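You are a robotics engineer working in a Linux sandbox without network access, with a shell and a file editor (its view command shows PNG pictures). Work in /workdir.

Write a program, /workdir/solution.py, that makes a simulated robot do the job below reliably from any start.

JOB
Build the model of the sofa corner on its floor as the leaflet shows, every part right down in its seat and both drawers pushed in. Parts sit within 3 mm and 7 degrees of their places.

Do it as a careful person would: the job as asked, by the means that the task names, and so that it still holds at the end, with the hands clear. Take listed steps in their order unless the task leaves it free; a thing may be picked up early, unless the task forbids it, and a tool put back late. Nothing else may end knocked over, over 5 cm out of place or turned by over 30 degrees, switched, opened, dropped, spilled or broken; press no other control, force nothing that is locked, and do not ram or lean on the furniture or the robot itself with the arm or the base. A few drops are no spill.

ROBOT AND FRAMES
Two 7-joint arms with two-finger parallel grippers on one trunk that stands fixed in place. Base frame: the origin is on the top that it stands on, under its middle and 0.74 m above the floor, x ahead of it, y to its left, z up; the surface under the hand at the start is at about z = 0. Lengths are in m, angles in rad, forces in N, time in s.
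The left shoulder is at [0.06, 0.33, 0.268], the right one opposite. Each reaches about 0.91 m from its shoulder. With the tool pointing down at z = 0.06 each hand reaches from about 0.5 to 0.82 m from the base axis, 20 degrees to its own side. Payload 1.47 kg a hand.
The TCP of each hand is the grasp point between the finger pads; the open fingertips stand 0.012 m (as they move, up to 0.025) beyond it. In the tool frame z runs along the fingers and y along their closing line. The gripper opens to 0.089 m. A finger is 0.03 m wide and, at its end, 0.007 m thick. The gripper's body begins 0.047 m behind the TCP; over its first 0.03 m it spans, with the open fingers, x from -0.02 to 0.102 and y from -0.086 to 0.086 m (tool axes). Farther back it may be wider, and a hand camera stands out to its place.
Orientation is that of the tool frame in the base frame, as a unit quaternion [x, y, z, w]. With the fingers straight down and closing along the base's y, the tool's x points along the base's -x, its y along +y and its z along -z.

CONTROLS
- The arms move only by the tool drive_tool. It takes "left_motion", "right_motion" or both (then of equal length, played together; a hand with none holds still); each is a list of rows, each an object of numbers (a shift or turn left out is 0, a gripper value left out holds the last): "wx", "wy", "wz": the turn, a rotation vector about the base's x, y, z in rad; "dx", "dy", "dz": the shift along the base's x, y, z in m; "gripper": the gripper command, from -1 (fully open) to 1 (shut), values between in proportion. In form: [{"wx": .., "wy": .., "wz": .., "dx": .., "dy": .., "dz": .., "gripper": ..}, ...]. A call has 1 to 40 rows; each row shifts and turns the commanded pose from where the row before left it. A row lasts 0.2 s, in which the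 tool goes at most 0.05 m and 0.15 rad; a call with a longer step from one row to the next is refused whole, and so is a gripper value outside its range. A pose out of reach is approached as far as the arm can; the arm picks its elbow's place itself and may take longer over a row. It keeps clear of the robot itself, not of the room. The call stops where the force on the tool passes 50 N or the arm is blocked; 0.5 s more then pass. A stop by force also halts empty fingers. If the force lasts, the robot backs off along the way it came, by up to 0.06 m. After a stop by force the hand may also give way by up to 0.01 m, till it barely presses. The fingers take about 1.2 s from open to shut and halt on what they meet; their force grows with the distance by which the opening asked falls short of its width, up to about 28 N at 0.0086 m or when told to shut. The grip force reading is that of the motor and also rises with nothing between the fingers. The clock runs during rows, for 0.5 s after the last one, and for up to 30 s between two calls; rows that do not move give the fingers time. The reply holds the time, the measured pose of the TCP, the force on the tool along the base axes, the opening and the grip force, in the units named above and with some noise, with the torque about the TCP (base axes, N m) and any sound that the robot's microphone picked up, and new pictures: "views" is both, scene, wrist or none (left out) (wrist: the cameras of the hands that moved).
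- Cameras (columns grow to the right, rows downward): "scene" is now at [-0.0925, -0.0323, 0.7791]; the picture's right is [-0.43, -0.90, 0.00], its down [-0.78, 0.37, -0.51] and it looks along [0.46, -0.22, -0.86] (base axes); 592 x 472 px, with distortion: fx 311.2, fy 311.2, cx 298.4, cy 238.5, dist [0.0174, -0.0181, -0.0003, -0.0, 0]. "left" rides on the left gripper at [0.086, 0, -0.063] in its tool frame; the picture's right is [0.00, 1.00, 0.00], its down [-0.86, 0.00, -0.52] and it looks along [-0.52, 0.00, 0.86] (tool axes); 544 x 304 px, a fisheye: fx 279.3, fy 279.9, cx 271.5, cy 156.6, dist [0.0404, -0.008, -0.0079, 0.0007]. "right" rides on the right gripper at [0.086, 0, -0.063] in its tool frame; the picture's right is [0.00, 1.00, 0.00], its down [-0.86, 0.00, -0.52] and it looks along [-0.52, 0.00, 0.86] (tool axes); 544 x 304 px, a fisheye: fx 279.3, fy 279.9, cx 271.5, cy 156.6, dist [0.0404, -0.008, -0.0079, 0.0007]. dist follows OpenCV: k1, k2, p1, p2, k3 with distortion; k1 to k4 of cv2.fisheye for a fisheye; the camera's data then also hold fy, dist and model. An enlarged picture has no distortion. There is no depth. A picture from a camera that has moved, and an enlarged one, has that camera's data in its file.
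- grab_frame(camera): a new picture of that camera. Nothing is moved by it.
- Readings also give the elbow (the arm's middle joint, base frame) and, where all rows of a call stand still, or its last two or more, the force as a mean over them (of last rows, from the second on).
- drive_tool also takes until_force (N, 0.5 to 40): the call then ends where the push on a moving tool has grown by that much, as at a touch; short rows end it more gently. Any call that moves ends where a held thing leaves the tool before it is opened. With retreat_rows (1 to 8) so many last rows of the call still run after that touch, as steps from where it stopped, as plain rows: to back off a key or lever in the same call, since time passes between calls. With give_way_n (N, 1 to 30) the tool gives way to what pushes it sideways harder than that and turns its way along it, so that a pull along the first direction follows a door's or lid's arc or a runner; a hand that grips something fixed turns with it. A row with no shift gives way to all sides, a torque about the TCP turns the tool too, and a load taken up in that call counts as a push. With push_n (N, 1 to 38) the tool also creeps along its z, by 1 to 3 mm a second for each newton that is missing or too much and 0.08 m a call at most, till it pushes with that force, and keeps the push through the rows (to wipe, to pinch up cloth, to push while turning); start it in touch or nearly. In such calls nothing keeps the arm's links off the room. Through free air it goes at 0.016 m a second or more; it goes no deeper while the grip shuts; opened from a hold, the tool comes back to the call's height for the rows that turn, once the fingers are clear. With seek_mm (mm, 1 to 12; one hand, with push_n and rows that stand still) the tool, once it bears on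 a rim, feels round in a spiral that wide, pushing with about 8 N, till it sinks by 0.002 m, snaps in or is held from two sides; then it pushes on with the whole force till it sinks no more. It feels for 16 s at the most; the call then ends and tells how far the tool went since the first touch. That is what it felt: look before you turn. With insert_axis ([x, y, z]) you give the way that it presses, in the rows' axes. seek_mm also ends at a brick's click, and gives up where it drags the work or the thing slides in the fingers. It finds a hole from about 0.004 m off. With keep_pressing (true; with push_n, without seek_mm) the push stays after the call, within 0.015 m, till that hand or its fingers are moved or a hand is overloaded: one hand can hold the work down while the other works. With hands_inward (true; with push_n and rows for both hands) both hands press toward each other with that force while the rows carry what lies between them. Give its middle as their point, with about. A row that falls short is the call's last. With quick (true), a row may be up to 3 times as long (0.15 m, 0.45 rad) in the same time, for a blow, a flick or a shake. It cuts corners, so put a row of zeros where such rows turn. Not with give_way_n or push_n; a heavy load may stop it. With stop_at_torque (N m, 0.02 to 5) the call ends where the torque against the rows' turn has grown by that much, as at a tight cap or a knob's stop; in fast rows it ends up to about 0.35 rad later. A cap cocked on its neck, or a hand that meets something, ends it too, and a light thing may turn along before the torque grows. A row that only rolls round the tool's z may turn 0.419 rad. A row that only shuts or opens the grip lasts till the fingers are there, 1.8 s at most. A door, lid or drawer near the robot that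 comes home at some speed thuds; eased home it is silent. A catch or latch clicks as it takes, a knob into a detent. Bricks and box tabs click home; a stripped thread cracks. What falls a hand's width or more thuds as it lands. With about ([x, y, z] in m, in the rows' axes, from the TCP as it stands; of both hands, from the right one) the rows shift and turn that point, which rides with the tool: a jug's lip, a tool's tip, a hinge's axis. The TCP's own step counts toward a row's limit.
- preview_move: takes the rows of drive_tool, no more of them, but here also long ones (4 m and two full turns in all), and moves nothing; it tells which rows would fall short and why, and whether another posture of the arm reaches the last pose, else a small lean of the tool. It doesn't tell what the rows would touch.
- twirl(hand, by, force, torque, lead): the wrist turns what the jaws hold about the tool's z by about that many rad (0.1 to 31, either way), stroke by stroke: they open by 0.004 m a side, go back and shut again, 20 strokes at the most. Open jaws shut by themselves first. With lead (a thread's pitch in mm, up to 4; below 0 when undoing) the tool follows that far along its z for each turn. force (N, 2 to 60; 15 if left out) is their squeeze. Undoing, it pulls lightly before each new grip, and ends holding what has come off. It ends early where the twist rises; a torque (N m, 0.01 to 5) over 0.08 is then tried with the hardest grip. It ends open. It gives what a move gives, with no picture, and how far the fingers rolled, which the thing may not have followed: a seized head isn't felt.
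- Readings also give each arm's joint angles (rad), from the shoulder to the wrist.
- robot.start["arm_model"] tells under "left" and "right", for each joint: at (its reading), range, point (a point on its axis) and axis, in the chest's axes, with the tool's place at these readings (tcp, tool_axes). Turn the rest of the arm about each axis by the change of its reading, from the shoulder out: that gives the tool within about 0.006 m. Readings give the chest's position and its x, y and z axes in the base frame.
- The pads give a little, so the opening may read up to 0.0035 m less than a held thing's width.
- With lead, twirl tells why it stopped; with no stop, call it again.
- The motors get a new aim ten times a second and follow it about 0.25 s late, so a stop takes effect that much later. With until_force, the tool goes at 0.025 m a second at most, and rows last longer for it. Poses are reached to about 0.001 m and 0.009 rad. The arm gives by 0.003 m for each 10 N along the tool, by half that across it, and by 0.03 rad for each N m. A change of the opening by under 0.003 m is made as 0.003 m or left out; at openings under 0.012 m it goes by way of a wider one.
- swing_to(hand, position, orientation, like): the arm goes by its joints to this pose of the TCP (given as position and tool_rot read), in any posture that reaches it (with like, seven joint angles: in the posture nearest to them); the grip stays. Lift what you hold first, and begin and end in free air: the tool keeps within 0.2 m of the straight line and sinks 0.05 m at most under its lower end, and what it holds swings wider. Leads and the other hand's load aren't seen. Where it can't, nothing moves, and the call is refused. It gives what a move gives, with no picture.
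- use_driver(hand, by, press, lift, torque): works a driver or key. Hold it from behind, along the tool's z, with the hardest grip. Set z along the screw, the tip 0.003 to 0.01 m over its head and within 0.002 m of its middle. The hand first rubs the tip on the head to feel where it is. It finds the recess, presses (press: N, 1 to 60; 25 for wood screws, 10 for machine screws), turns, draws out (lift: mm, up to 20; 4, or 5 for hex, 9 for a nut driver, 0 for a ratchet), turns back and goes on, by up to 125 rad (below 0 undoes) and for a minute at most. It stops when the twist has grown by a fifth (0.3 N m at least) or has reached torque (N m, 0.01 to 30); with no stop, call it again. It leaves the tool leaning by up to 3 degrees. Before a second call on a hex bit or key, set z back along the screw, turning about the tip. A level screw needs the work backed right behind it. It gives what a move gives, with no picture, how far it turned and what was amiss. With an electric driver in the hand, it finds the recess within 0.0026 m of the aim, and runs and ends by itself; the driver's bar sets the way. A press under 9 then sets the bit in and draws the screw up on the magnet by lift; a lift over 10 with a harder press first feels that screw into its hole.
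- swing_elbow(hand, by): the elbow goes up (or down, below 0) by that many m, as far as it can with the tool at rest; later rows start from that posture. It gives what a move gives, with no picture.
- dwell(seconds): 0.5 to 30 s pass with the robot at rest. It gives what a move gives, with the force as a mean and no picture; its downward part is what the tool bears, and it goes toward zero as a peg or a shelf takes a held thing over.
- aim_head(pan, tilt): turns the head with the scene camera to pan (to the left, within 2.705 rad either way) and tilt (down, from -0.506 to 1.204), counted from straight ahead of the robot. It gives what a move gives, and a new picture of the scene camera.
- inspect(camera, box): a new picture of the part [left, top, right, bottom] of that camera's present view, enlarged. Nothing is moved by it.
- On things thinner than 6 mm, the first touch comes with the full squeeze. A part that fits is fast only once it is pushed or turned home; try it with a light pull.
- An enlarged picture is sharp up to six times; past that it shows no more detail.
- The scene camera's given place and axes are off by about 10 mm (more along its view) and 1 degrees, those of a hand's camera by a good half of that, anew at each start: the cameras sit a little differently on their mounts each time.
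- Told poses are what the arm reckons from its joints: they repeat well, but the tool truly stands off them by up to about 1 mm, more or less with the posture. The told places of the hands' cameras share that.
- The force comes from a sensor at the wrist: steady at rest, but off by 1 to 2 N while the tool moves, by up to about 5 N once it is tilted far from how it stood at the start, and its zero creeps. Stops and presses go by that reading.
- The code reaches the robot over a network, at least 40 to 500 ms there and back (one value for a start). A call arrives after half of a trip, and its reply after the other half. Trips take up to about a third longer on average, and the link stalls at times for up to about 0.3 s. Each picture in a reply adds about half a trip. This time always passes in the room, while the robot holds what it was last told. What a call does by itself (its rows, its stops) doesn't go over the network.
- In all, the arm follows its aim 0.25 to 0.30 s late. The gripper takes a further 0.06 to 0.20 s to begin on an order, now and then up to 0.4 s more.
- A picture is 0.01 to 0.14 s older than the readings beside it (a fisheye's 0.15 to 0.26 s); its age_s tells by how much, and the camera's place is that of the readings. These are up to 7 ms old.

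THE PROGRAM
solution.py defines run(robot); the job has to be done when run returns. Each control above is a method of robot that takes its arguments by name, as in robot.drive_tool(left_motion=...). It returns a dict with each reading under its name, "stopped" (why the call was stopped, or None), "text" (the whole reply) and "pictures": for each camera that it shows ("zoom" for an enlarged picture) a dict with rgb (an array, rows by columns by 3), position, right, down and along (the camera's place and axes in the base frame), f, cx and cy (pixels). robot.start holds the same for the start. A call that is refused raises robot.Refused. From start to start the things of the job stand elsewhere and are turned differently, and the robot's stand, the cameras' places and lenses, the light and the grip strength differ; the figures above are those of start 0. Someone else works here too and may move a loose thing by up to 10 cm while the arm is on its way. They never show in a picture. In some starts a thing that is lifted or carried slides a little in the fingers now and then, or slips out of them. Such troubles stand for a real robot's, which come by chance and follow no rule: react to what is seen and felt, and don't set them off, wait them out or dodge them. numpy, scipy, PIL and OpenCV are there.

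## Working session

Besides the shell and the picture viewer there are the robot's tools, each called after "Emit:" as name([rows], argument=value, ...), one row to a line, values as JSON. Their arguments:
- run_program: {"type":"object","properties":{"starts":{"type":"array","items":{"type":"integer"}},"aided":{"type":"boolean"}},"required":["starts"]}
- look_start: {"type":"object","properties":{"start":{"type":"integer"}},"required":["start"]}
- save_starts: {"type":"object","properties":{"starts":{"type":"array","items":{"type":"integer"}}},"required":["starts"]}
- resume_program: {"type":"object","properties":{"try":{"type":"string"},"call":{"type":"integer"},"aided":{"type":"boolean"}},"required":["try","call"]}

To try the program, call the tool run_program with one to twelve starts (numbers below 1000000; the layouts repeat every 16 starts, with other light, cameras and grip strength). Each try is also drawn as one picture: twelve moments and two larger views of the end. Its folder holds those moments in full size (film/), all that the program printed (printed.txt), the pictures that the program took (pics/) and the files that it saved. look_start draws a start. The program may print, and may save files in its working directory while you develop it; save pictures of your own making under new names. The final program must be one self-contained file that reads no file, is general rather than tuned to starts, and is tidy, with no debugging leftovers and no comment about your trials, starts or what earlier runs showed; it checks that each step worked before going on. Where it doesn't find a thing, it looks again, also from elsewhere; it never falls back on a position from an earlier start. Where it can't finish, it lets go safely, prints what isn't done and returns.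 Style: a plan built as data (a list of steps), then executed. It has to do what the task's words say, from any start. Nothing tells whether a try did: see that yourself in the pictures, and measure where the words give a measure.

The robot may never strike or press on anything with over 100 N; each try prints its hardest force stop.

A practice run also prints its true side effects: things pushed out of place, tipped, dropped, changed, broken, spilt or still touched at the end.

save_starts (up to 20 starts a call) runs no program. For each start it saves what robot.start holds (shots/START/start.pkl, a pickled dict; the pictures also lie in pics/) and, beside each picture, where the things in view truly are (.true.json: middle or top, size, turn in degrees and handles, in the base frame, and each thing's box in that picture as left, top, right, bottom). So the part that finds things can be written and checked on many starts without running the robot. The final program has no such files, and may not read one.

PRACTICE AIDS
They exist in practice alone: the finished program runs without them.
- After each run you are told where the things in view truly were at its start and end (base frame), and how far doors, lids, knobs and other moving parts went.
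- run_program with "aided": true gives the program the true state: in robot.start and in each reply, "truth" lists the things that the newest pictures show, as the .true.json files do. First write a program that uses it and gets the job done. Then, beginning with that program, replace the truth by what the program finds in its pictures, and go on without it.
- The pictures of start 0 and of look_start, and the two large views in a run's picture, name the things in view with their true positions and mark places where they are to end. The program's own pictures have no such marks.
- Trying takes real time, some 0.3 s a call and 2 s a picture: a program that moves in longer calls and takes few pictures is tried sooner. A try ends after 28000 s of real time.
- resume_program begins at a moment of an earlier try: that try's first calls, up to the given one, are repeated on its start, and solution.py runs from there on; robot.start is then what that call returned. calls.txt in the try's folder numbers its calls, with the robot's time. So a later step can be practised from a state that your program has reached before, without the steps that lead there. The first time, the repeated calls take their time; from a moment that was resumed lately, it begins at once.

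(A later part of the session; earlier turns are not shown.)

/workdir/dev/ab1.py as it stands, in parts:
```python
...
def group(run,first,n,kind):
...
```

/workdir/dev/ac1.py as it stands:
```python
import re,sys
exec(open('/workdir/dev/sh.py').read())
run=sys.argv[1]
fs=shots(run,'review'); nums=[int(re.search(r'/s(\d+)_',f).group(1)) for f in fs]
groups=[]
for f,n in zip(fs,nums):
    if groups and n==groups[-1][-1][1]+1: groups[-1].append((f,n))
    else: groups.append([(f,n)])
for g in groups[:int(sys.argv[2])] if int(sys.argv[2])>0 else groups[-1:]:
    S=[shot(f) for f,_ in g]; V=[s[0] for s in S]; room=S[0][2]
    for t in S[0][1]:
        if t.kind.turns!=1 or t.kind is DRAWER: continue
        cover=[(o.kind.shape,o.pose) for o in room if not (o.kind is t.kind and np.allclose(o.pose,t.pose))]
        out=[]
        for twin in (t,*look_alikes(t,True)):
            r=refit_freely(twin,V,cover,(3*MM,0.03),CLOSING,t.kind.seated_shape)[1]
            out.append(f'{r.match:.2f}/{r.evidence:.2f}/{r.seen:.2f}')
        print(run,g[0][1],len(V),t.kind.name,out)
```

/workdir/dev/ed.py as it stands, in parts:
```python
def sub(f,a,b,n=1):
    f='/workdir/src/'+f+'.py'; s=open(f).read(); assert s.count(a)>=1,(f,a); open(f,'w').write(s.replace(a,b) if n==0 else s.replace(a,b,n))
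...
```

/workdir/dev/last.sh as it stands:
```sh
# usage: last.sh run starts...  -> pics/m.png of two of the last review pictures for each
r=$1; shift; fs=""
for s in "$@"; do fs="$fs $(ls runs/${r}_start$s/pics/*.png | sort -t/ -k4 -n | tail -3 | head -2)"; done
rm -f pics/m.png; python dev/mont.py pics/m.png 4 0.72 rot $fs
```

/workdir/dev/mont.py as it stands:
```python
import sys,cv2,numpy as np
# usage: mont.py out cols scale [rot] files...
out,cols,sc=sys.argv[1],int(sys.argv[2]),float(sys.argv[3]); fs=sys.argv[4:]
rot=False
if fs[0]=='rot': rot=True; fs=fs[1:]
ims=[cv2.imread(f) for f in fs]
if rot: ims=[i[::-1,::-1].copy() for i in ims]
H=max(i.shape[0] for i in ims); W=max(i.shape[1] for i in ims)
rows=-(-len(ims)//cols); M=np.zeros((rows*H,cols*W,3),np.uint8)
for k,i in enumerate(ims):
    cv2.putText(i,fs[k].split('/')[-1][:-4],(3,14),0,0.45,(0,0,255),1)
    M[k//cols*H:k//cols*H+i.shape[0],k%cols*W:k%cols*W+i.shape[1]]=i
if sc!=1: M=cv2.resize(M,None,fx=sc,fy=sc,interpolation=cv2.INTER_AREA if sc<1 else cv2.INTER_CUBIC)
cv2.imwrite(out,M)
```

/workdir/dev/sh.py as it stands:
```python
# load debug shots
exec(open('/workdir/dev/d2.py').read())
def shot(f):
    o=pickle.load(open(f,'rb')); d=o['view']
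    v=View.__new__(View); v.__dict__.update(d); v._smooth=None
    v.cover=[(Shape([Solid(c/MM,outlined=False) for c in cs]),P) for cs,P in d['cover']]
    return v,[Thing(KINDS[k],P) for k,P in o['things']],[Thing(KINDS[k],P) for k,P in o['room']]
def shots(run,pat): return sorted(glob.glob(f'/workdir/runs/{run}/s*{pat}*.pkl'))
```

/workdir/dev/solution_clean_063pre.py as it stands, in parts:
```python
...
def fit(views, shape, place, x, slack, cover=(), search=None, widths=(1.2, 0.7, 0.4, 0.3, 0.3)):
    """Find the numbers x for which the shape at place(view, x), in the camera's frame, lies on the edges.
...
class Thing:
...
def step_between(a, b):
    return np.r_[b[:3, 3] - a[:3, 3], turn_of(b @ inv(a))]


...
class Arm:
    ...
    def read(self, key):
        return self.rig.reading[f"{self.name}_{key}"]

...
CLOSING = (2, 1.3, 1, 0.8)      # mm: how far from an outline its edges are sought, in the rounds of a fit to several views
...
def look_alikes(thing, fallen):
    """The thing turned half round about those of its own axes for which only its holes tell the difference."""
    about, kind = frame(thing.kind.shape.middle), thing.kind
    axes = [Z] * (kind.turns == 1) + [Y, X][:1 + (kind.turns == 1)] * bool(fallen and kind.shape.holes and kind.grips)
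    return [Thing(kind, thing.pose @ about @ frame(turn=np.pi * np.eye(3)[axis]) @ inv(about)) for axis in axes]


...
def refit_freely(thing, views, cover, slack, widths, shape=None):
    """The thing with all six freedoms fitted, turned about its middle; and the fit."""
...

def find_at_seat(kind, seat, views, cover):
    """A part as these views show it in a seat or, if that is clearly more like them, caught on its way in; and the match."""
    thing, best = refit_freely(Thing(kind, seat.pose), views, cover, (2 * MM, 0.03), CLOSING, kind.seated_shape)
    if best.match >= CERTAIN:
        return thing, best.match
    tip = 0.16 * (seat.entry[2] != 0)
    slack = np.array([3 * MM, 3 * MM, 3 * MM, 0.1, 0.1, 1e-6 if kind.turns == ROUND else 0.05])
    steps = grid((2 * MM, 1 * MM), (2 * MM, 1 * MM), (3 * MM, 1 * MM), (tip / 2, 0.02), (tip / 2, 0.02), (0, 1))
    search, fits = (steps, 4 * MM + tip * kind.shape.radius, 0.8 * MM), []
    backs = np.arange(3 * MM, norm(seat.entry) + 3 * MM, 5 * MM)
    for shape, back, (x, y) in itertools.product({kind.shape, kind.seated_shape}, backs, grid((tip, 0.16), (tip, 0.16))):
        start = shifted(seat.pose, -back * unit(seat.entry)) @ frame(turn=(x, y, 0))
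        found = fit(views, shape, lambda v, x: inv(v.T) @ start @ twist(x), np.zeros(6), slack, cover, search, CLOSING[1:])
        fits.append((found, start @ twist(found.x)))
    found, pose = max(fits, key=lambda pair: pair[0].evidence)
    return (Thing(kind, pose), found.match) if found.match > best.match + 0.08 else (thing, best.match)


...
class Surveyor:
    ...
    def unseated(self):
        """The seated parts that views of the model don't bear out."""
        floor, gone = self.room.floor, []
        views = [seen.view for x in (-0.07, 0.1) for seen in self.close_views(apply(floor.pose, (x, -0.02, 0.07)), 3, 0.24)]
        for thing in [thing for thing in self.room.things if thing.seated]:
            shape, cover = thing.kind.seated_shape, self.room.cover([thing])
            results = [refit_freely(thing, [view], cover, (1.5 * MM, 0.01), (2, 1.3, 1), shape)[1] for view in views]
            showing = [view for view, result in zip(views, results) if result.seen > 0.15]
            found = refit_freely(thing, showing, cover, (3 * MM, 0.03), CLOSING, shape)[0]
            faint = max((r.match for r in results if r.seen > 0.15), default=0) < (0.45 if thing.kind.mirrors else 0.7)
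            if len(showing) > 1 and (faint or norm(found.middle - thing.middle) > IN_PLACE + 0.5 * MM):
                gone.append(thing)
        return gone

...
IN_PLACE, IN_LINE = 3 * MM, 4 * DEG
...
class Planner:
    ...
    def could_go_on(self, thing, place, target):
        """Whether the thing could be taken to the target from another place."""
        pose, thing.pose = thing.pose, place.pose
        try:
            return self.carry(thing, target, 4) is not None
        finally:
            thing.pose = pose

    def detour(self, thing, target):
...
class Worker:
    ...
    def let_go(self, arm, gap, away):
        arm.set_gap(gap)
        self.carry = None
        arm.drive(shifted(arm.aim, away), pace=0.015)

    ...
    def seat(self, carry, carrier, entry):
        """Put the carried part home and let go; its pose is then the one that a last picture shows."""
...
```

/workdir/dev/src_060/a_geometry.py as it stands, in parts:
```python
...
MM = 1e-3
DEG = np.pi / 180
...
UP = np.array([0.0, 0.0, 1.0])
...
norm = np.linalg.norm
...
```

```bash
cd /workdir; cat src/f_sight.py; sed -n 1,181p src/c_view.py
```

```text
# ---------------------------------------------------------------------------
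# Finding the floor, and setting the cameras right by it
# ---------------------------------------------------------------------------

FLOOR_TOP = FLOOR.shape.high[2]


def plan_view(view, image, low, high, z, cell):
    """The picture as seen from straight above, rows along x and columns along y; and where it is known."""
    x, y = np.meshgrid(np.arange(low[0], high[0], cell), np.arange(low[1], high[1], cell), indexing="ij")
    local = apply(inv(view.T), np.stack([x, y, np.full_like(x, z)], -1))
    pixels = view.pixel(local)
    return sample(image, pixels), view.holds(pixels) & (local[..., 2] > 0)


def spot_floor(view, middle, reach, yaws):
    """The pose at which the pattern of the floor's dark holes fits the picture best."""
    cell, half = 3 * MM, 85
    low = np.array(middle[:2]) - reach - half * cell
    grey, known = plan_view(view, view.smooth.mean(2), low, 2 * np.array(middle[:2]) - low, FLOOR_TOP, cell)
    around = cv2.morphologyEx(grey, cv2.MORPH_CLOSE, np.ones((21, 21)))
    dark = (np.clip(1.3 - 1.5 * grey / (around + 1), 0, 0.8) * known).astype(np.float32)
    best = (-np.inf, None)
    for yaw in yaws:
        pattern = np.zeros((2 * half + 1, 2 * half + 1), np.float32)
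        for hole in FLOOR.shape.holes:
            corners = apply(upright(0, 0, 0, yaw), hole)[:, 1::-1] * MM / cell + half
            cv2.fillConvexPoly(pattern, np.round(corners * 8).astype(np.int32), 1.0, shift=3)
        pattern = cv2.GaussianBlur(pattern, (0, 0), 1.0) - cv2.GaussianBlur(pattern, (0, 0), 5.0)
        _, score, _, (column, row) = cv2.minMaxLoc(cv2.matchTemplate(dark, pattern, cv2.TM_CCORR))
        if score > best[0]:
            best = score, upright(*(low + (np.array([row, column]) + half) * cell), 0, yaw)
    return best[1]


def fit_freely(view, shape, pose, slack, widths, cover=(), search=None):
    """Fit all six freedoms of a pose in one view; returns the pose and the fit."""
    found = fit([view], shape, lambda v, x: inv(v.T) @ pose @ twist(x), np.zeros(6), slack, cover, search, widths)
    return pose @ twist(found.x), found


def fit_near(view, shape, pose, slack, cover):
    """Fit a pose that is known about as well as a hand's camera is, searching round it if need be."""
    widths, steps = (1.2, 0.7, 0.4, 0.3), grid((4 * MM, 0.5 * MM), (4 * MM, 0.5 * MM), *[(0, 1)] * 4)
    near = fit_freely(view, shape, pose, slack, widths, cover)
    if near[1].match > 0.85:
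        return near
    far = fit_freely(view, shape, pose, slack, widths, cover, (steps, 6 * MM, 0.6 * MM))
    return far if far[1].match > near[1].match + 0.1 else near


def floor_error(view, floor, cover):
    """The move by which a view from a hand shows the floor off its place; and the fit."""
    seen, found = fit_near(view, LANDMARKS, floor, np.array([1.5, 1.5, 0.7, 2, 2, 4]) * MM, cover)
    return seen @ inv(floor), found


def sight_floor(view, guess, reach, turn):
    """The floor's pose in a view of a camera that may still be off by a centimetre, and the fit."""
    pose = spot_floor(view, guess[:3, 3], reach, yaw_of(guess) + grid((turn, 2 * DEG))[:, 0])
    for widths in ((4, 3, 2, 1.5), (1.2, 0.8, 0.6, 0.5)):
        pose, found = fit_freely(view, FLOOR.shape, pose, [0.02] * 3 + [0.04] * 3, widths)
    return pose, found


def solve_fix(sightings, floor, slack):
    """From (told camera, floor in the camera's frame) pairs: the camera's fix, the floor, and the misfit of each."""
    marks = np.array(rectangle(20, -20, 30, 240, 160)) * MM

    def misfits(x):
        true = apply(floor @ upright(x[6], x[7], 0, x[8]), marks)
        return np.array([apply(told @ twist(x[:6]) @ local, marks) - true for told, local in sightings])

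    x = least_squares(lambda x: np.r_[misfits(x).ravel() / (0.3 * MM), x / slack], np.zeros(9), loss="soft_l1", x_scale=MM).x
    return twist(x[:6]), floor @ upright(x[6], x[7], 0, x[8]), norm(misfits(x), axis=2).mean(1)


def calibrate(views, floor):
    """A hand camera's fix from its views of the floor; also the floor and each view's misfit."""
    slack = np.array([0.01] * 3 + [0.015] * 3 + [0.03, 0.03, 0.05])
    fix, sightings = np.eye(4), {}
    for index in [*range(len(views))] * 3:
        view = views[index]
        view.T = view.told @ fix
        fits = [fit_freely(view, FLOOR.shape, floor, [0.003] * 3 + [0.006] * 3, (1.5, 1.0, 0.7, 0.5, 0.4, 0.3))]
        if fits[0][1].match < 0.96:
            fits.append(sight_floor(view, floor, 0.04, 4 * DEG))
        pose, found = max(fits, key=lambda pair: pair[1].match)
        sightings.pop(index, None)
        if found.match > 0.9:
            sightings[index] = view.told, inv(view.T) @ pose
        if sightings:
            fix, floor, misfits = solve_fix(list(sightings.values()), floor, slack)
    return fix, floor, misfits if sightings else []


# ---------------------------------------------------------------------------
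# Pictures, and the fit of shapes to their edges
# ---------------------------------------------------------------------------

class View:
    """A picture with its camera; fix is the camera's true frame in its told one."""

    def __init__(self, picture, fix=np.eye(4), cover=()):
        self.rgb = picture.get("rgb")
        self.size = np.array(self.rgb.shape[1::-1])
        axes = np.array([picture["right"], picture["down"], picture["along"]]).T
        self.told = frame(picture["position"], Rotation.from_matrix(axes).as_matrix())
        self.T = self.told @ fix
        self.focal = np.array([picture["f"], picture.get("fy", picture["f"])])
        self.centre = np.array([picture["cx"], picture["cy"]])
        self.lens, self.dist = picture.get("model"), picture.get("dist")
        self.cover = list(cover)
        self.bounds = np.array([(0, 0), self.size - 1], float)
        self._smooth = None

    @property
    def eye(self):
        return self.T[:3, 3]

    def pixel(self, local):
        """Pixels of points given in the camera's frame."""
        side, depth = local[..., :2], local[..., 2:]
        if self.lens == "fisheye":
            off = np.maximum(norm(side, axis=-1, keepdims=True), 1e-9)
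            angle = np.arctan2(off, depth)
            plane = side / off * angle * np.polyval([*self.dist[3::-1], 1], np.minimum(angle ** 2, 1.7))
        else:
            plane = side / np.maximum(depth, 1e-4)
            if self.lens:
                plane = plane * np.polyval([*self.dist[1::-1], 1], np.minimum(dot(plane, plane), 2))[..., None]
        return plane * self.focal + self.centre

    def project(self, points):
        return self.pixel(apply(inv(self.T), points))

    def holds(self, pixels, margin=0):
        return ((pixels > self.bounds[0] + margin) & (pixels < self.bounds[1] - margin)).all(-1)

    def covered(self, points, cover=()):
        """Which points lie behind the fingers or other known things."""
        hit = np.zeros(len(points), bool)
        for shape, T in [*self.cover, *cover]:
            hit |= shape.blocks(apply(inv(T), self.eye), apply(inv(T), points))
        return hit

    @property
    def smooth(self):
        if self._smooth is None:
            self._smooth = cv2.GaussianBlur(self.rgb.astype(np.float32), (0, 0), 0.8)
        return self._smooth


def sample(image, pixels):
    pixels = np.atleast_3d(pixels).astype(np.float32) if pixels.ndim == 3 else pixels[None].astype(np.float32)
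    return cv2.remap(image, pixels[..., 0], pixels[..., 1], cv2.INTER_LINEAR, borderMode=cv2.BORDER_REPLICATE)


class Edges:
    """The contour of a shape in one view, with the picture's edge strength across it."""

    def __init__(self, view, shape, local, reach, cover=(), count=220):
        eye = inv(local)[:3, 3]
        self.view = view
        self.scale = view.focal[0] / norm(apply(local, shape.middle))
        self.step = max(3 / self.scale, min(shape.radius * 9 / count, 9 / self.scale))
        points, outward, share, kind = shape.contour(eye, self.step)
        pixels = view.pixel(apply(local, points))
        keep = view.holds(pixels, 3)
        ray = unit(points - eye)
        for side in (-1, 1):
            probes = points + side * 0.7 * MM * outward - 1.5 * MM * ray
            keep[keep] = ~view.covered(apply(view.T @ local, probes[keep]), cover)
        self.seen = share[keep].sum() / max(share.sum(), 1e-9)
        self.points, self.share, self.kind, self.pixels = points[keep], share[keep], kind[keep], pixels[keep]
        tangent = np.cross(outward, ray)[keep]
        along = unit(view.pixel(apply(local, self.points + 1e-4 * tangent)) - self.pixels)
        self.normal = along[:, ::-1] * (1, -1)
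        out = view.pixel(apply(local, self.points + 1e-4 * outward[keep])) - self.pixels
        self.normal *= np.sign(dot(self.normal, out))[:, None]
        half = int(reach * self.scale) + 4
        self.offsets = np.arange(-half, half + 1.0)
        self.strength = np.zeros((len(self.points), len(self.offsets)))
        if len(self.points):
            line = self.pixels[:, None] + self.offsets[:, None] * self.normal[:, None]
            colour = sum(sample(view.smooth, line + k * along[:, None]) for k in (-2.0, 0.0, 2.0)) / 3 + 12
            slope = np.gradient(colour, axis=1) / norm(colour.mean(1) + 12, axis=1)[:, None, None]
            shade = dot(slope, unit(colour))
            tint = norm(slope - shade[..., None] * unit(colour), axis=2)
            self.strength = np.hypot(shade, 4 * tint)
            self.strength[self.kind == HOLE] = np.maximum(shade[self.kind == HOLE], 0)

    def moved(self, local):
        """How far the points go along their normals (pixels) with the shape at another place."""
        return dot(self.view.pixel(apply(local, self.points)) - self.pixels, self.normal)

    def peaks(self, width):
        """Per point the best edge near the contour: its offset and how distinct it is (0 to 1)."""
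        s = self.strength
        crest = (s[:, 1:-1] >= s[:, :-2]) & (s[:, 1:-1] > s[:, 2:])
        merit = crest * distinct(s[:, 1:-1]) * np.exp(-0.5 * (self.offsets[1:-1] / width) ** 2)
        rows, best = np.arange(len(s)), merit.argmax(1) + 1
        left, top, right = s[rows, best - 1], s[rows, best], s[rows, best + 1]
        fine = 0.5 * (right - left) / np.maximum(2 * top - left - right, 1e-9)
        return self.offsets[best] + np.clip(fine, -0.5, 0.5), distinct(top) * (merit.max(1) > 0)

    def ridge(self, blur):
        """The edge strength less its surroundings, smoothed by so many pixels."""
        s = distinct(self.strength).astype(np.float32)
        wide = [cv2.GaussianBlur(s, (2 * int(3 * w) + 1, 1), w, borderType=cv2.BORDER_REPLICATE)
                for w in (blur, 3 * blur + 3)]
        return wide[0] - 0.7 * wide[1]


def distinct(strength):
    return strength ** 2 / (strength ** 2 + 0.016 ** 2)


@dataclass
class Fit:
    x: np.ndarray
    match: float            # share of the contour that lies on an edge of the picture
    seen: float             # share of the contour that is in view
    spread: np.ndarray      # standard error of x
    evidence: float = 0.0   # length of the contour that lies on edges, less that which doesn't (m)


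def fit(views, shape, place, x, slack, cover=(), search=None, widths=(1.2, 0.7, 0.4, 0.3, 0.3)):
    """Find the numbers x for which the shape at place(view, x), in the camera's frame, lies on the edges.

    slack tells how far each number may be off, search gives a grid of steps to try first.
    """
    x, slack = np.array(x, float), np.array(slack, float)
    prior = x.copy()

    def linear(reach):
        edges = [Edges(v, shape, place(v, x), reach, cover) for v in views]
        edges = [e for e in edges if len(e.points) > 5]
        rates = [np.stack([e.moved(place(e.view, x + 1e-4 * d)) for d in np.eye(len(x))], 1) / 1e-4 for e in edges]
        return edges, rates

    if search is not None:
        steps, reach, blur = search
        merit = -0.002 * ((steps / slack) ** 2).sum(1)
        edges, rates = linear(reach)
        for e, rate in zip(edges, rates):
            at = np.clip(np.round(steps @ rate.T - e.offsets[0]), 0, len(e.offsets) - 1).astype(int)
            values = e.ridge(max(1.0, blur * e.scale))[np.arange(len(rate)), at]
            merit += values @ e.share / e.share.sum() / len(edges)
        x += steps[merit.argmax()]
    result = Fit(x, 0.0, 0.0, slack)
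    for width in widths:
        edges, rates = linear(3 * width * MM)
        if not edges:
            return Fit(x, 0.0, 0.0, slack)
        soft = np.concatenate([np.full(len(e.points), max(width * MM * e.scale, 1.0)) for e in edges])
        found = [e.peaks(max(width * MM * e.scale, 1.0)) for e in edges]
        offset, clear = (np.concatenate(c) for c in zip(*found))
        share, rate = np.concatenate([e.share for e in edges]), np.vstack(rates)
        step = np.zeros(len(x))
        for _ in range(4):
            weight = 0.3 * share * clear / (1 + ((offset - rate @ step) / (0.7 * soft)) ** 2) ** 2
            hold = (rate.T * weight) @ rate + np.diag(slack ** -2.0)
            step = np.linalg.solve(hold, (rate.T * weight) @ offset + (prior - x) / slack ** 2)
        x = x + step
        on = clear * (np.abs(offset - rate @ step) < 0.5 + soft)
        length = np.concatenate([e.share * e.step for e in edges])
        result = Fit(x, on @ share / share.sum(), max(e.seen for e in edges), np.sqrt(np.diag(inv(hold))), (2 * on - 1) @ length)
    return result


def grid(*axes):
    """All steps for a search, from (range either way, spacing) for each number."""
    ticks = [np.arange(-round(r / s), round(r / s) + 1) * s for r, s in axes]
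    return np.stack(np.meshgrid(*ticks, indexing="ij"), -1).reshape(-1, len(axes))
```

```bash
cd /workdir; python dev/ac1.py 062_start91 9 | grep sideboard; grep -n -i "sideboard\|vase" runs/062_start91/printed.txt | head -30; rm -f pics/m.png; bash dev/last.sh 062 91; ls runs/062_start91/*.png | grep -v "/s[0-9]" | head
```

```text
25:DROP sideboard lift tilt 28
26:sideboard: the sideboard slipped out of the fingers.
27:vase: the vase doesn't go into its seat.
28:vase: the vase doesn't go into its seat.
29:vase: the vase doesn't go into its seat.
30:vase: the vase doesn't go into its seat.
31:vase: the vase doesn't go into its seat.
32:vase: the vase doesn't go into its seat.
33:vase: the sideboard doesn't look as it did.
34:vase: the sideboard doesn't look as it did.
35:vase: the sideboard doesn't look as it did.
36:vase: the sideboard doesn't look as it did.
37:vase: the sideboard doesn't look as it did.
38:vase: the sideboard doesn't look as it did.
39:vase: the sideboard doesn't look as it did.
40:GAVE UP vase the vase could not be put in its seat
41:left drawer: the drawer doesn't go into the sideboard.
42:left drawer: the drawer doesn't go into the sideboard.
44:right drawer: the drawer doesn't go into the sideboard.
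45:right drawer: the drawer doesn't go into the sideboard.
runs/062_start91/film.png
```

```bash
cd /workdir; cat dev/last.sh; python - <<'E'
import re,glob
fs=sorted(glob.glob('/workdir/runs/062_start91/s*review*.pkl')); print(len(fs),[re.search(r'/s(\d+)_',f).group(1) for f in fs])
E
grep -n "def show" -A22 dev/x7.py
```

```text
# usage: last.sh run starts...  -> pics/m.png of two of the last review pictures for each
r=$1; shift; fs=""
for s in "$@"; do fs="$fs $(ls runs/${r}_start$s/pics/*.png | sort -t/ -k4 -n | tail -3 | head -2)"; done
rm -f pics/m.png; python dev/mont.py pics/m.png 4 0.72 rot $fs
162 ['010', '011', '012', '013', '014', '015', '046', '047', '048', '049', '050', '051', '081', '082', '083', '084', '085', '086', '096', '097', '098', '099', '100', '101', '139', '140', '141', '142', '143', '144', '151', '152', '153', '154', '155', '156', '172', '173', '174', '175', '176', '177', '181', '182', '183', '184', '185', '186', '194', '195', '196', '197', '198', '199', '224', '225', '226', '227', '228', '229', '239', '240', '241', '242', '243', '244', '254', '255', '256', '257', '258', '259', '269', '270', '271', '272', '273', '274', '284', '285', '286', '287', '288', '289', '301', '302', '303', '304', '305', '306', '310', '311', '312', '313', '314', '315', '319', '320', '321', '322', '323', '324', '328', '329', '330', '331', '332', '333', '337', '338', '339', '340', '341', '342', '346', '347', '348', '349', '350', '351', '355', '356', '357', '358', '359', '360', '364', '365', '366', '367', '368', '369', '379', '380', '381', '382', '383', '384', '390', '391', '392', '393', '394', '395', '504', '505', '506', '507', '508', '509', '528', '529', '530', '531', '532', '533', '651', '652', '653', '654', '655', '656']
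8:def show(tag,view,things):
9-    im=view.rgb[...,::-1].copy()
10-    for t in things:
11-        e=Edges(view,t.kind.shape,inv(view.T)@t.pose,0.001)
12-        for p,k in zip(e.pixels,e.kind): cv2.circle(im,tuple(map(int,np.round(p))),1,[(0,0,255),(255,0,0),(0,255,0)][k],-1)
13-    SHOTS[0]+=1; name=f's{SHOTS[0]:03d}_{tag}_{things[0].kind.name.replace(" ","") if things else ""}'
14-    cv2.imwrite(name+'.jpg',im[::-1,::-1])
15-    pickle.dump(dict(view=dict({n:x for n,x in view.__dict__.items() if n not in('cover','_smooth')},cover=[([s.corners for s in sh.solids],P) for sh,P in view.cover]),
16-        things=[(t.kind.name,t.pose) for t in things],room=[(t.kind.name,t.pose) for t in ROOM[0].things],state=state_of(BUILDER[0])),open(name+'.pkl','wb'))
17-ROOM=[None]
18-T0=time.time()
19-def clock(): return round(time.time()-T0)
20-def describe(c):
21-    def tilt(T): return np.copysign(np.arccos(np.clip(-T[2,2],-1,1)),T[2,0])/DEG
22-    return f'{c.arm.name[0].upper()} {c.thing.kind.name} from {(c.thing.middle*1e3).round()} w{c.width*1e3:.0f} t{tilt(c.grasp):.0f}/{tilt(c.landing@c.hold):.0f} m{(c.opening-c.width)*500:.0f}/{(c.release-c.width)*500:.0f} h{(apply(c.hold,(0,0,fingertip(c.width)))*1e3).round().astype(int).tolist()} so{norm(c.standoff)*1e3:.0f}'
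23-def finish(b):
24-    fl=b.room.floor
25-    b.rig.turn_head(float(np.arctan2(fl.middle[1],0.45)),HEAD_TILT); v=b.rig.picture(fl.middle+0.03*UP,4)
26-    cv2.imwrite('final.jpg',v.rgb[...,::-1])
27-    pickle.dump([(t.kind.name,t.pose,t.seated) for t in b.room.things],open('room.pkl','wb'))
28-    say('floor pose',fl.pose[:3,3]*1e3,yaw_of(fl.pose)/DEG); print(clock(),'s')
29-def state_of(b):
30-    R=b.room
```

View /workdir/runs/062_start91/film.png

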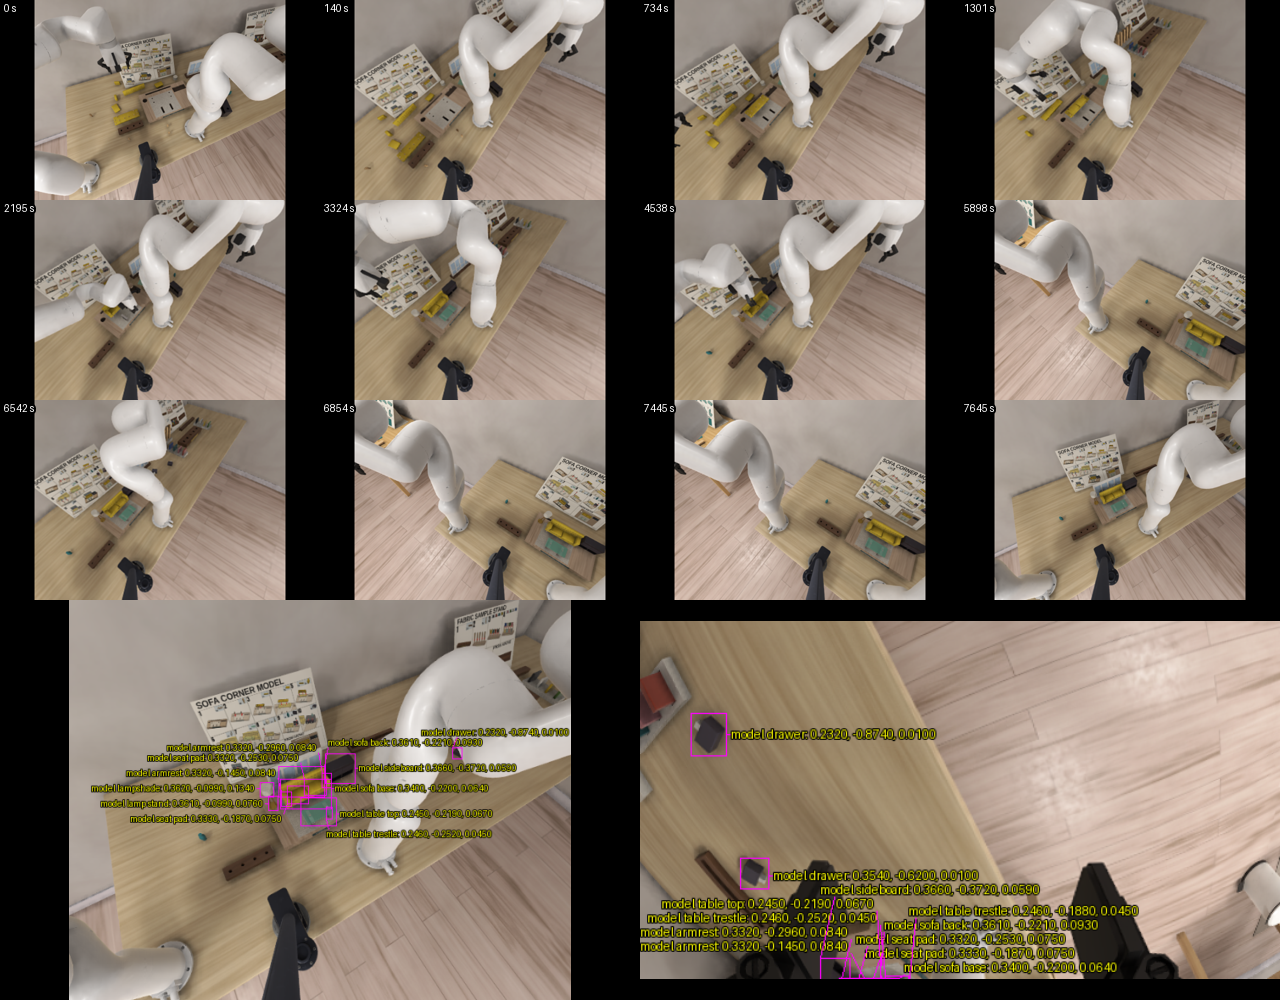

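```bash
cd /workdir; python dev/ac1.py 062_start91 13 | grep sideboard; rm -f pics/m.png; python dev/mont.py pics/m.png 3 0.8 runs/062_start91/s22[4-9]_review*.jpg
```

```text
062_start91 224 6 sideboard ['0.70/0.67/0.85', '0.81/0.85/0.77', '0.97/1.12/0.80', '0.88/0.77/0.68']
062_start91 239 6 sideboard ['0.70/0.66/0.85', '0.81/0.86/0.77', '0.97/1.18/0.80', '0.90/0.78/0.68']
062_start91 254 6 sideboard ['0.70/0.65/0.85', '0.80/0.84/0.77', '0.96/1.11/0.80', '0.89/0.77/0.68']
062_start91 269 6 sideboard ['0.70/0.66/0.85', '0.81/0.84/0.77', '0.96/1.18/0.80', '0.88/0.75/0.68']
```

View /workdir/pics/m.png

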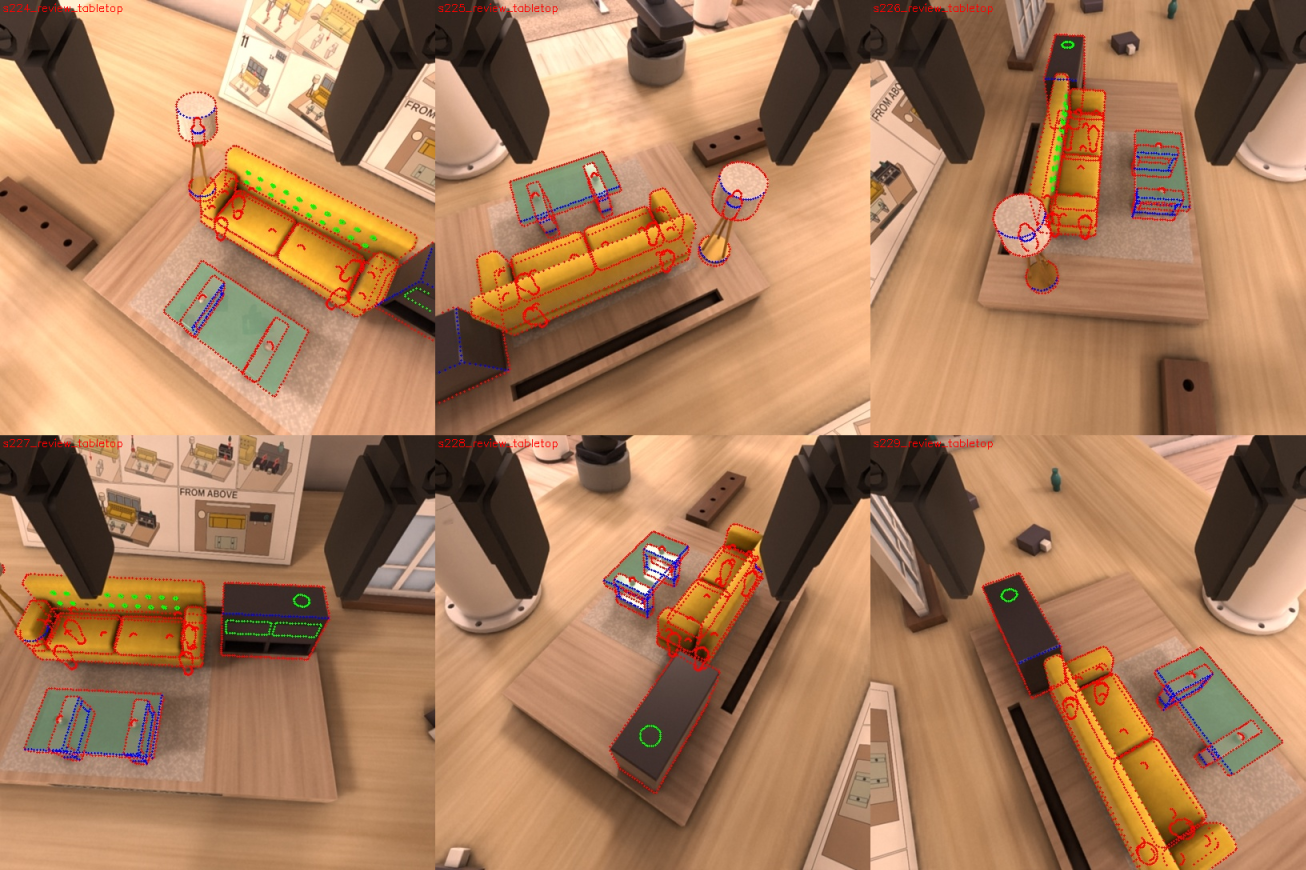

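```bash
cd /workdir; cp -r src dev/src_062; python - <<'E'
exec(open('/workdir/dev/ed.py').read())
sub('fa_spot','''def find_at_seat(kind, seat, views, cover):''','''def refit_seated(thing, views, cover, reach):
    """A part fitted in its seat, the wrong way round if these views clearly say so; and the fit."""
    twins = look_alikes(thing, True) if thing.kind.shape.holes else []
    fits = [refit_freely(each, views, cover, (reach, 0.03), CLOSING, thing.kind.seated_shape) for each in (thing, *twins)]
    return max(fits, key=lambda pair: pair[1].evidence + 0.25 * (pair is fits[0]))


def find_at_seat(kind, seat, views, cover):''')
sub('fa_spot','''refit_freely(Thing(kind, seat.pose), views, cover, (2 * MM, 0.03), CLOSING, kind.seated_shape)''','''refit_seated(Thing(kind, seat.pose), views, cover, 2 * MM)''')
sub('h_survey','''found = refit_freely(thing, showing, cover, (3 * MM, 0.03), CLOSING, shape)[0]''','''found = refit_seated(thing, showing, cover, 3 * MM)[0]''')
sub('h_survey','''            if len(showing) > 1 and (faint or norm(found.middle - thing.middle) > IN_PLACE + 0.5 * MM):''','''            flipped = norm(step_between(thing.pose, found.pose)[3:]) > 90 * DEG
            if len(showing) > 1 and (faint or flipped or norm(found.middle - thing.middle) > IN_PLACE + 0.5 * MM):''')
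sub('j_work','''        thing.pose = pose
        self.let_go(arm, release, 0.04 * UP)''','''        thing.pose, thing.doubt = pose, thing.doubt or (thing.fallen and thing.kind.turns == 1)
        self.let_go(arm, release, 0.04 * UP)''')
E
grep -n "def step_between" -A8 src/a_geometry.py; head -12 dev/d2.py
cat > dev/ac2.py <<'E'
# false positives of the look-alike check over saved review views
import re,sys
exec(open('/workdir/dev/sh.py').read())
worst={}
for d in sorted(glob.glob('/workdir/runs/0[56]*_start*')):
    run=d.split('/')[-1]; fs=shots(run,'review')[-6:]
    if len(fs)<6: continue
    try: S=[shot(f) for f in fs]
    except Exception as e: print(run,e); continue
    V=[s[0] for s in S]; room=S[0][2]
    for t in S[0][1]:
        if not t.kind.shape.holes: continue
        cover=[(o.kind.shape,o.pose) for o in room if not (o.kind is t.kind and np.allclose(o.pose,t.pose))]
        ev=[refit_freely(tw,V,cover,(3*MM,0.03),CLOSING,t.kind.seated_shape)[1].evidence for tw in (t,*look_alikes(t,True))]
        worst.setdefault(t.kind.name,[]).append((round(max(ev[1:])-ev[0],2),run))
for k,v in worst.items(): print(k,len(v),sorted(v)[-4:])
E
python dev/build.py dev/x7.py; timeout 550 python dev/ac2.py
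```

```text
# offline access to survey2.pkl
exec(open('/workdir/dev/chk.py').read().split("if __name__")[0])
LOG=[]
class FakeRobot:
    class Refused(Exception): pass
    def __init__(s,n): s.start=pickle.load(open(f'/workdir/shots/{n%16}/start.pkl','rb'))
def load2(n,views=True):
    o=pickle.load(open(latest(n),'rb'))
    rig=Rig(FakeRobot(n)); room=Room(rig); room.things=[Thing(KINDS[k],P) for k,P in o['room']]
    T=[]
    if views:
        for d in o['views']:
2825 lines
base 15 [(np.float64(-0.0), '062_start88'), (np.float64(0.0), '062_start89'), (np.float64(-0.0), '062_start91'), (np.float64(0.05), '060_start83')]
back 15 [(np.float64(-0.35), '060_start82'), (np.float64(-0.31), '052_start74'), (np.float64(-0.27), '060_start106'), (np.float64(0.27), '061_start84')]
pad 30 [(np.float64(-0.15), '060_start83'), (np.float64(-0.14), '060_start85'), (np.float64(-0.13), '060_start84'), (np.float64(-0.12), '061_start84')]
armrest 28 [(np.float64(-0.17), '062_start88'), (np.float64(-0.17), '062_start89'), (np.float64(-0.16), '060_start84'), (np.float64(-0.14), '060_start83')]
lampshade 13 [(np.float64(-0.14), '060_start106'), (np.float64(-0.14), '060_start82'), (np.float64(-0.13), '060_start84'), (np.float64(-0.12), '060_start90')]
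sideboard 13 [(np.float64(0.05), '062_start92'), (np.float64(0.09), '060_start106'), (np.float64(0.19), '052_start74'), (np.float64(0.51), '062_start91')]
```

```bash
cd /workdir; for f in runs/062_start92/state_1553.7.pkl runs/062_start87/state_786.4.pkl; do python dev/ab7.py $f | grep -v "pad\|armrest\|drawer\|vase\|lamp"; done; cat src/b_space.py
```

```text
floor [310.   0.  15.] [0. 0. 1.] -90 False
leaflet [619. -18. 131.] [0. 0. 1.] -90 False
window [ 467. -325.   76.] [0. 0. 1.] 90 False
window rack [ 467. -325.    8.] [0. 0. 1.] 90 False
base [100. 150.  12.] [0. 0. 1.] 0 False
back [564. 327.  25.] [0. 0. 1.] -86 False
sideboard [ 125. -119.   39.] [0. 0. 1.] -136 False
leg rack [219. 295.   8.] [0. 0. 1.] 90 False
table top [ 554. -482.    4.] [0. 0. 1.] 85 False
trestle [ 339. -204.   25.] [0. 0. 1.] 93 False
trestle [ 226. -272.   25.] [0. 0. 1.] 112 False
leg [356.  96.  39.] [0. 0. 1.] -30 True
leg [322.  96.  39.] [0. 0. 1.] -120 True
leg [357. -36.  39.] [0. 0. 1.] -135 True
leg [248. 273.   6.] [-0.    0.99  0.11] -18 False
axis [-0.31 -0.94  0.11] feet [array([0.06, 0.33, 0.  ]), array([ 0.06, -0.33,  0.  ])]
bold False stances {13: 0, 39: 0}
left {13: 0, 39: 0} inf
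right {13: 0, 39: 0} inf
stopovers [] 14.725701808929443
bold True stances {13: 0, 39: 0}
left {13: 0, 39: 0} inf
right {13: 0, 39: 0} inf
stopovers [] 38.93599534034729
floor [310. -50.  15.] [0. 0. 1.] -90 False
leaflet [618. -45. 131.] [0. 0. 1.] -90 False
window [ 484. -335.   76.] [0. 0. 1.] 84 False
window rack [ 484. -335.    8.] [0. 0. 1.] 84 False
base [313. 247.  12.] [0. 0. 1.] -105 False
back [542. 294.  25.] [0. 0. 1.] -143 False
sideboard [ 393. -326.   39.] [0. 0. 1.] -100 False
leg rack [221. 245.   8.] [0. 0. 1.] 90 False
table top [ 307. -302.    4.] [0. 0. 1.] 97 False
trestle [ 184. -335.   25.] [0. 0. 1.] 111 False
trestle [ 128. -142.   25.] [0. 0. 1.] 88 False
leg [358.  46.  39.] [0. 0. 1.] -60 True
leg [357. -86.  39.] [0. 0. 1.] -45 True
leg [324.  46.  39.] [0. 0. 1.] -105 True
leg [532. 139.   6.] [-0.    0.99  0.11] -4 False
axis [-0.08 -0.99  0.11] feet [array([0.06, 0.33, 0.  ]), array([ 0.06, -0.33,  0.  ])]
bold False stances {13: 0, 39: 0}
left {13: 0, 39: 0} inf
right {13: 0, 39: 0} inf
stopovers [] 16.830058813095093
bold True stances {13: 0, 39: 0}
left {13: 0, 39: 0} inf
right {13: 0, 39: 0} inf
stopovers [] 44.768198013305664


# ---------------------------------------------------------------------------
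# Room taken up by things: blocks with round edges, each a 5 x 3 array of
# middle, three half sides and radius
# ---------------------------------------------------------------------------

def block(x, y, z, radius=0.0):
    """A block over the ranges x, y and z (mm)."""
    low, high = np.sort([x, y, z], axis=1).T * MM
    return np.vstack([(low + high) / 2, np.diag((high - low) / 2 - radius * MM), [radius * MM, 0, 0]])


def capsule(a, b, radius):
    a, b = np.broadcast_arrays(np.asarray(a, float), b)
    return np.stack([(a + b) / 2, (b - a) / 2, 0 * a, 0 * a, 0 * a + (radius, 0, 0)], -2)


def carried(T, blocks):
    """The blocks at one frame, or at each of many."""
    moved = np.asarray(blocks) @ np.swapaxes(T[..., None, :3, :3], -1, -2)
    moved[..., 0, :] += T[..., None, :3, 3]
    moved[..., 4, :] = np.asarray(blocks)[..., 4, :]
    return moved


def as_cover(blocks):
    """The blocks as things that hide what lies behind them: (shape, pose) pairs."""
    signs = np.array(list(itertools.product(BOTH, repeat=3)))
    ball = unit(np.array([v for v in itertools.product((-1, 0, 1), repeat=3) if any(v)], float))
    clouds = [(b[0] + signs @ b[1:4])[:, None] + 1.05 * b[4, 0] * ball for b in blocks]
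    return [(Shape([Solid(np.unique(cloud.reshape(-1, 3) / MM, axis=0), outlined=False)]), np.eye(4)) for cloud in clouds]


def nearest(blocks, points):
    """The points of the blocks' cores that are nearest to these."""
    middle, sides = blocks[..., 0, :], blocks[..., 1:4, :]
    share = np.einsum("...ij,...j->...i", sides, points - middle) / (dot(sides, sides) + 1e-12)
    return middle + np.einsum("...i,...ij->...j", np.clip(share, -1, 1), sides)


def clearance(blocks, others, far=0.03, exact=False):
    """For each set of blocks the least gap to the others, up to far; below 0 where they meet.

    Where two edges cross closely, the gap comes out too small unless exact is set.
    """
    flat = blocks.reshape(-1, 5, 3)
    gaps = np.full(len(flat), far)
    extent = np.abs(flat[:, 1:4]).sum(1) + flat[:, 4, :1] + far
    low, high = (flat[:, 0] - extent).T.copy(), (flat[:, 0] + extent).T.copy()
    for other in others:
        size = np.abs(other[1:4]).sum(0) + other[4, 0]
        near = np.flatnonzero((low < (other[0] + size)[:, None]).all(0) & (high > (other[0] - size)[:, None]).all(0))
        if not len(near):
            continue
        a = flat[near]
        here = a[:, 0]
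        for _ in range(4):
            there = nearest(other, here)
            here = nearest(a, there)
        sides = np.concatenate([a[:, 1:4], np.broadcast_to(other[1:4], (len(a), 3, 3))], 1)
        crossings = [np.cross(a[:, 1:4], side) for side in other[1:4]] if exact else []
        axes = unit(np.concatenate([sides, (here - there)[:, None], *crossings], 1).round(7))
        apart = np.abs(dot(axes, (a[:, 0] - other[0])[:, None])) - np.abs(axes @ sides.transpose(0, 2, 1)).sum(2)
        apart = np.where(dot(axes, axes) > 0.5, apart, -far).max(1)
        gaps[near] = np.minimum(gaps[near], apart - a[:, 4, 0] - other[4, 0])
    return gaps.reshape(blocks.shape[:-2]).min(-1)


# ---------------------------------------------------------------------------
# The hand and the arm
# ---------------------------------------------------------------------------

OPEN = 0.0888
DOWN = frame(turn=(0, np.pi, 0))


def fingertip(gap):
    """How far the fingertips stand beyond the TCP."""
    return np.sqrt(0.0575 ** 2 - (gap / 2 - 0.008) ** 2) - 0.0326


def finger_ranges(gap):
    inner, tip = gap / 2 / MM, fingertip(gap) / MM
    return [((-x, x), sorted((side * y0, side * y1)), z) for side in (-1, 1) for x, y0, y1, z in (
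        (16, inner, inner + 7, (tip - 38, tip)),
        (8, inner + 7, inner + 14, (tip - 38, tip - 10)),
        (16, inner, inner + 28, (-55, tip - 36)))]


def hand_blocks(gap):
    """Fingers, knuckles, body and camera in the tool frame."""
    return np.array([block(*ranges) for ranges in finger_ranges(gap)] + [
        block((-9, 9), span(0.78 * gap / MM + 105), (-105, fingertip(gap) / MM - 55), 8),
        block((-21, 30), (-50.5, 50.5), (-105, -46.5), 6),
        block((-40, 40), (-55, 55), (-160, -75), 25),
        block((-62, -30), (-25, 25), (-115, -72), 5),
        capsule((0.03, 0, -0.13), (0.08, 0, -0.075), 0.01),
        block((66, 106), (-21, 21), (-84, -43), 4)])


class Chain:
    """The joints of one arm. All methods take many postures at once."""

    def __init__(self, model, chest):
        self.zero = np.array(model["at"])
        self.low, self.high = np.array(model["range"]).T
        self.high[3] += 0.05        # the robot folds a little farther by swinging its elbow aside
        self.points = apply(chest, model["point"])
        self.axes = unit(np.array(model["axis"]) @ chest[:3, :3].T)
        self.tool = chest @ frame(model["tcp"], Rotation.from_matrix(np.array(model["tool_axes"]).T).as_matrix())
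        self.cross = np.cross(np.eye(3), self.axes[:, None])
        self.foot = self.points[0] * (1, 1, 0)
        self.column = capsule(self.foot, self.points[0], 0.063)
        self.sense = np.sign(self.axes[0, 2])

    def forward(self, q):
        """Tool frames, and the joints' points and axes."""
        q = np.atleast_2d(q) - self.zero
        turns = (np.eye(3) + np.sin(q)[..., None, None] * self.cross
                 + (1 - np.cos(q))[..., None, None] * (self.cross @ self.cross))
        T = np.tile(np.eye(4), (len(q), 1, 1))
        points, axes = np.empty((2, len(q), 7, 3))
        for i in range(7):
            points[:, i] = T[:, :3, :3] @ self.points[i] + T[:, :3, 3]
            axes[:, i] = T[:, :3, :3] @ self.axes[i]
            T[:, :3, :3] = T[:, :3, :3] @ turns[:, i]
            T[:, :3, 3] = points[:, i] - T[:, :3, :3] @ self.points[i]
        return T @ self.tool, points, axes

    def solve(self, goals, q, rounds):
        """Postures for these tool frames, reached from q by the least motion, and what they miss by."""
        for _ in range(rounds):
            T, points, axes = self.forward(q)
            turn = Rotation.from_matrix(goals[:, :3, :3] @ T[:, :3, :3].transpose(0, 2, 1)).as_rotvec()
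            miss = np.c_[goals[:, :3, 3] - T[:, :3, 3], 0.25 * turn]
            rates = np.concatenate([np.cross(axes, T[:, None, :3, 3] - points), 0.25 * axes], 2)
            step = (rates @ np.linalg.solve(rates.transpose(0, 2, 1) @ rates + 2e-4 * np.eye(6), miss[..., None]))[..., 0]
            q = q + step / np.maximum(1, np.abs(step).max(1, keepdims=True) / 0.5)
        return q, norm(miss, axis=1)

    def follow(self, paths, q):
        """The postures along paths of tool frames, and the most that each path is missed by."""
        q = np.broadcast_to(q, (len(paths), 7))
        postures, worst = [], np.zeros(len(paths))
        for goals in paths.transpose(1, 0, 2, 3):
            q, miss = self.solve(goals, q, 3)
            postures.append(q)
            worst = np.maximum(worst, miss)
        return np.stack(postures, 1), worst

    def leeway(self, q):
        return np.minimum(q - self.low, self.high - q).min(-1)

    def poised(self, bearing, roll=0.0):
        """The posture with the elbow up and the tool high and pointing down, toward this bearing."""
        return np.stack(np.broadcast_arrays(self.sense * bearing, -0.1, 0.0, 1.85, 0.0, 1.39, roll), -1)

    def above(self, tools):
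        """The poised posture with the bearing and the yaw of a tool frame, or of each of many."""
        where = tools[..., :3, 3] - self.foot
        bearing = np.arctan2(where[..., 1], where[..., 0])
        yaw = np.arctan2(tools[..., 1, 0] + tools[..., 0, 1], tools[..., 0, 0] - tools[..., 1, 1])
        bearing = np.clip(bearing, -1.5, 1.5)
        return self.poised(bearing, np.clip(self.sense * wrap(bearing - yaw), -2.9, 2.9))

    def links(self, q):
        """Blocks of the column and upper arm (four), and of the elbow, forearm and wrist."""
        T, points, axes = self.forward(q)
        shoulder, bend, elbow, wrist, roll = points[:, [0, 2, 3, 4, 6]].transpose(1, 0, 2)
        forearm = wrist + 0.2 * axes[:, 4] * np.sign(dot(axes[:, 4], elbow - wrist))[:, None]
        motor, crank = shoulder + self.sense * 0.08 * axes[:, 1], elbow - self.sense * 0.08 * axes[:, 3]
        return np.stack([capsule(self.foot, shoulder, 0.055),
                         capsule(motor, motor + 0.12 * unit(bend - shoulder), 0.055),
                         capsule(shoulder, motor, 0.055),
                         capsule(shoulder, bend, 0.052),
                         capsule(elbow, crank, 0.054),
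                         capsule(crank, forearm + 0.7 * (crank - elbow), 0.048),
                         capsule(forearm, wrist, 0.052),
                         capsule(wrist - 0.04 * axes[:, 5], wrist + 0.04 * axes[:, 5], 0.05),
                         capsule(roll - 0.11 * T[:, :3, 2], roll, 0.045)], 1)
```

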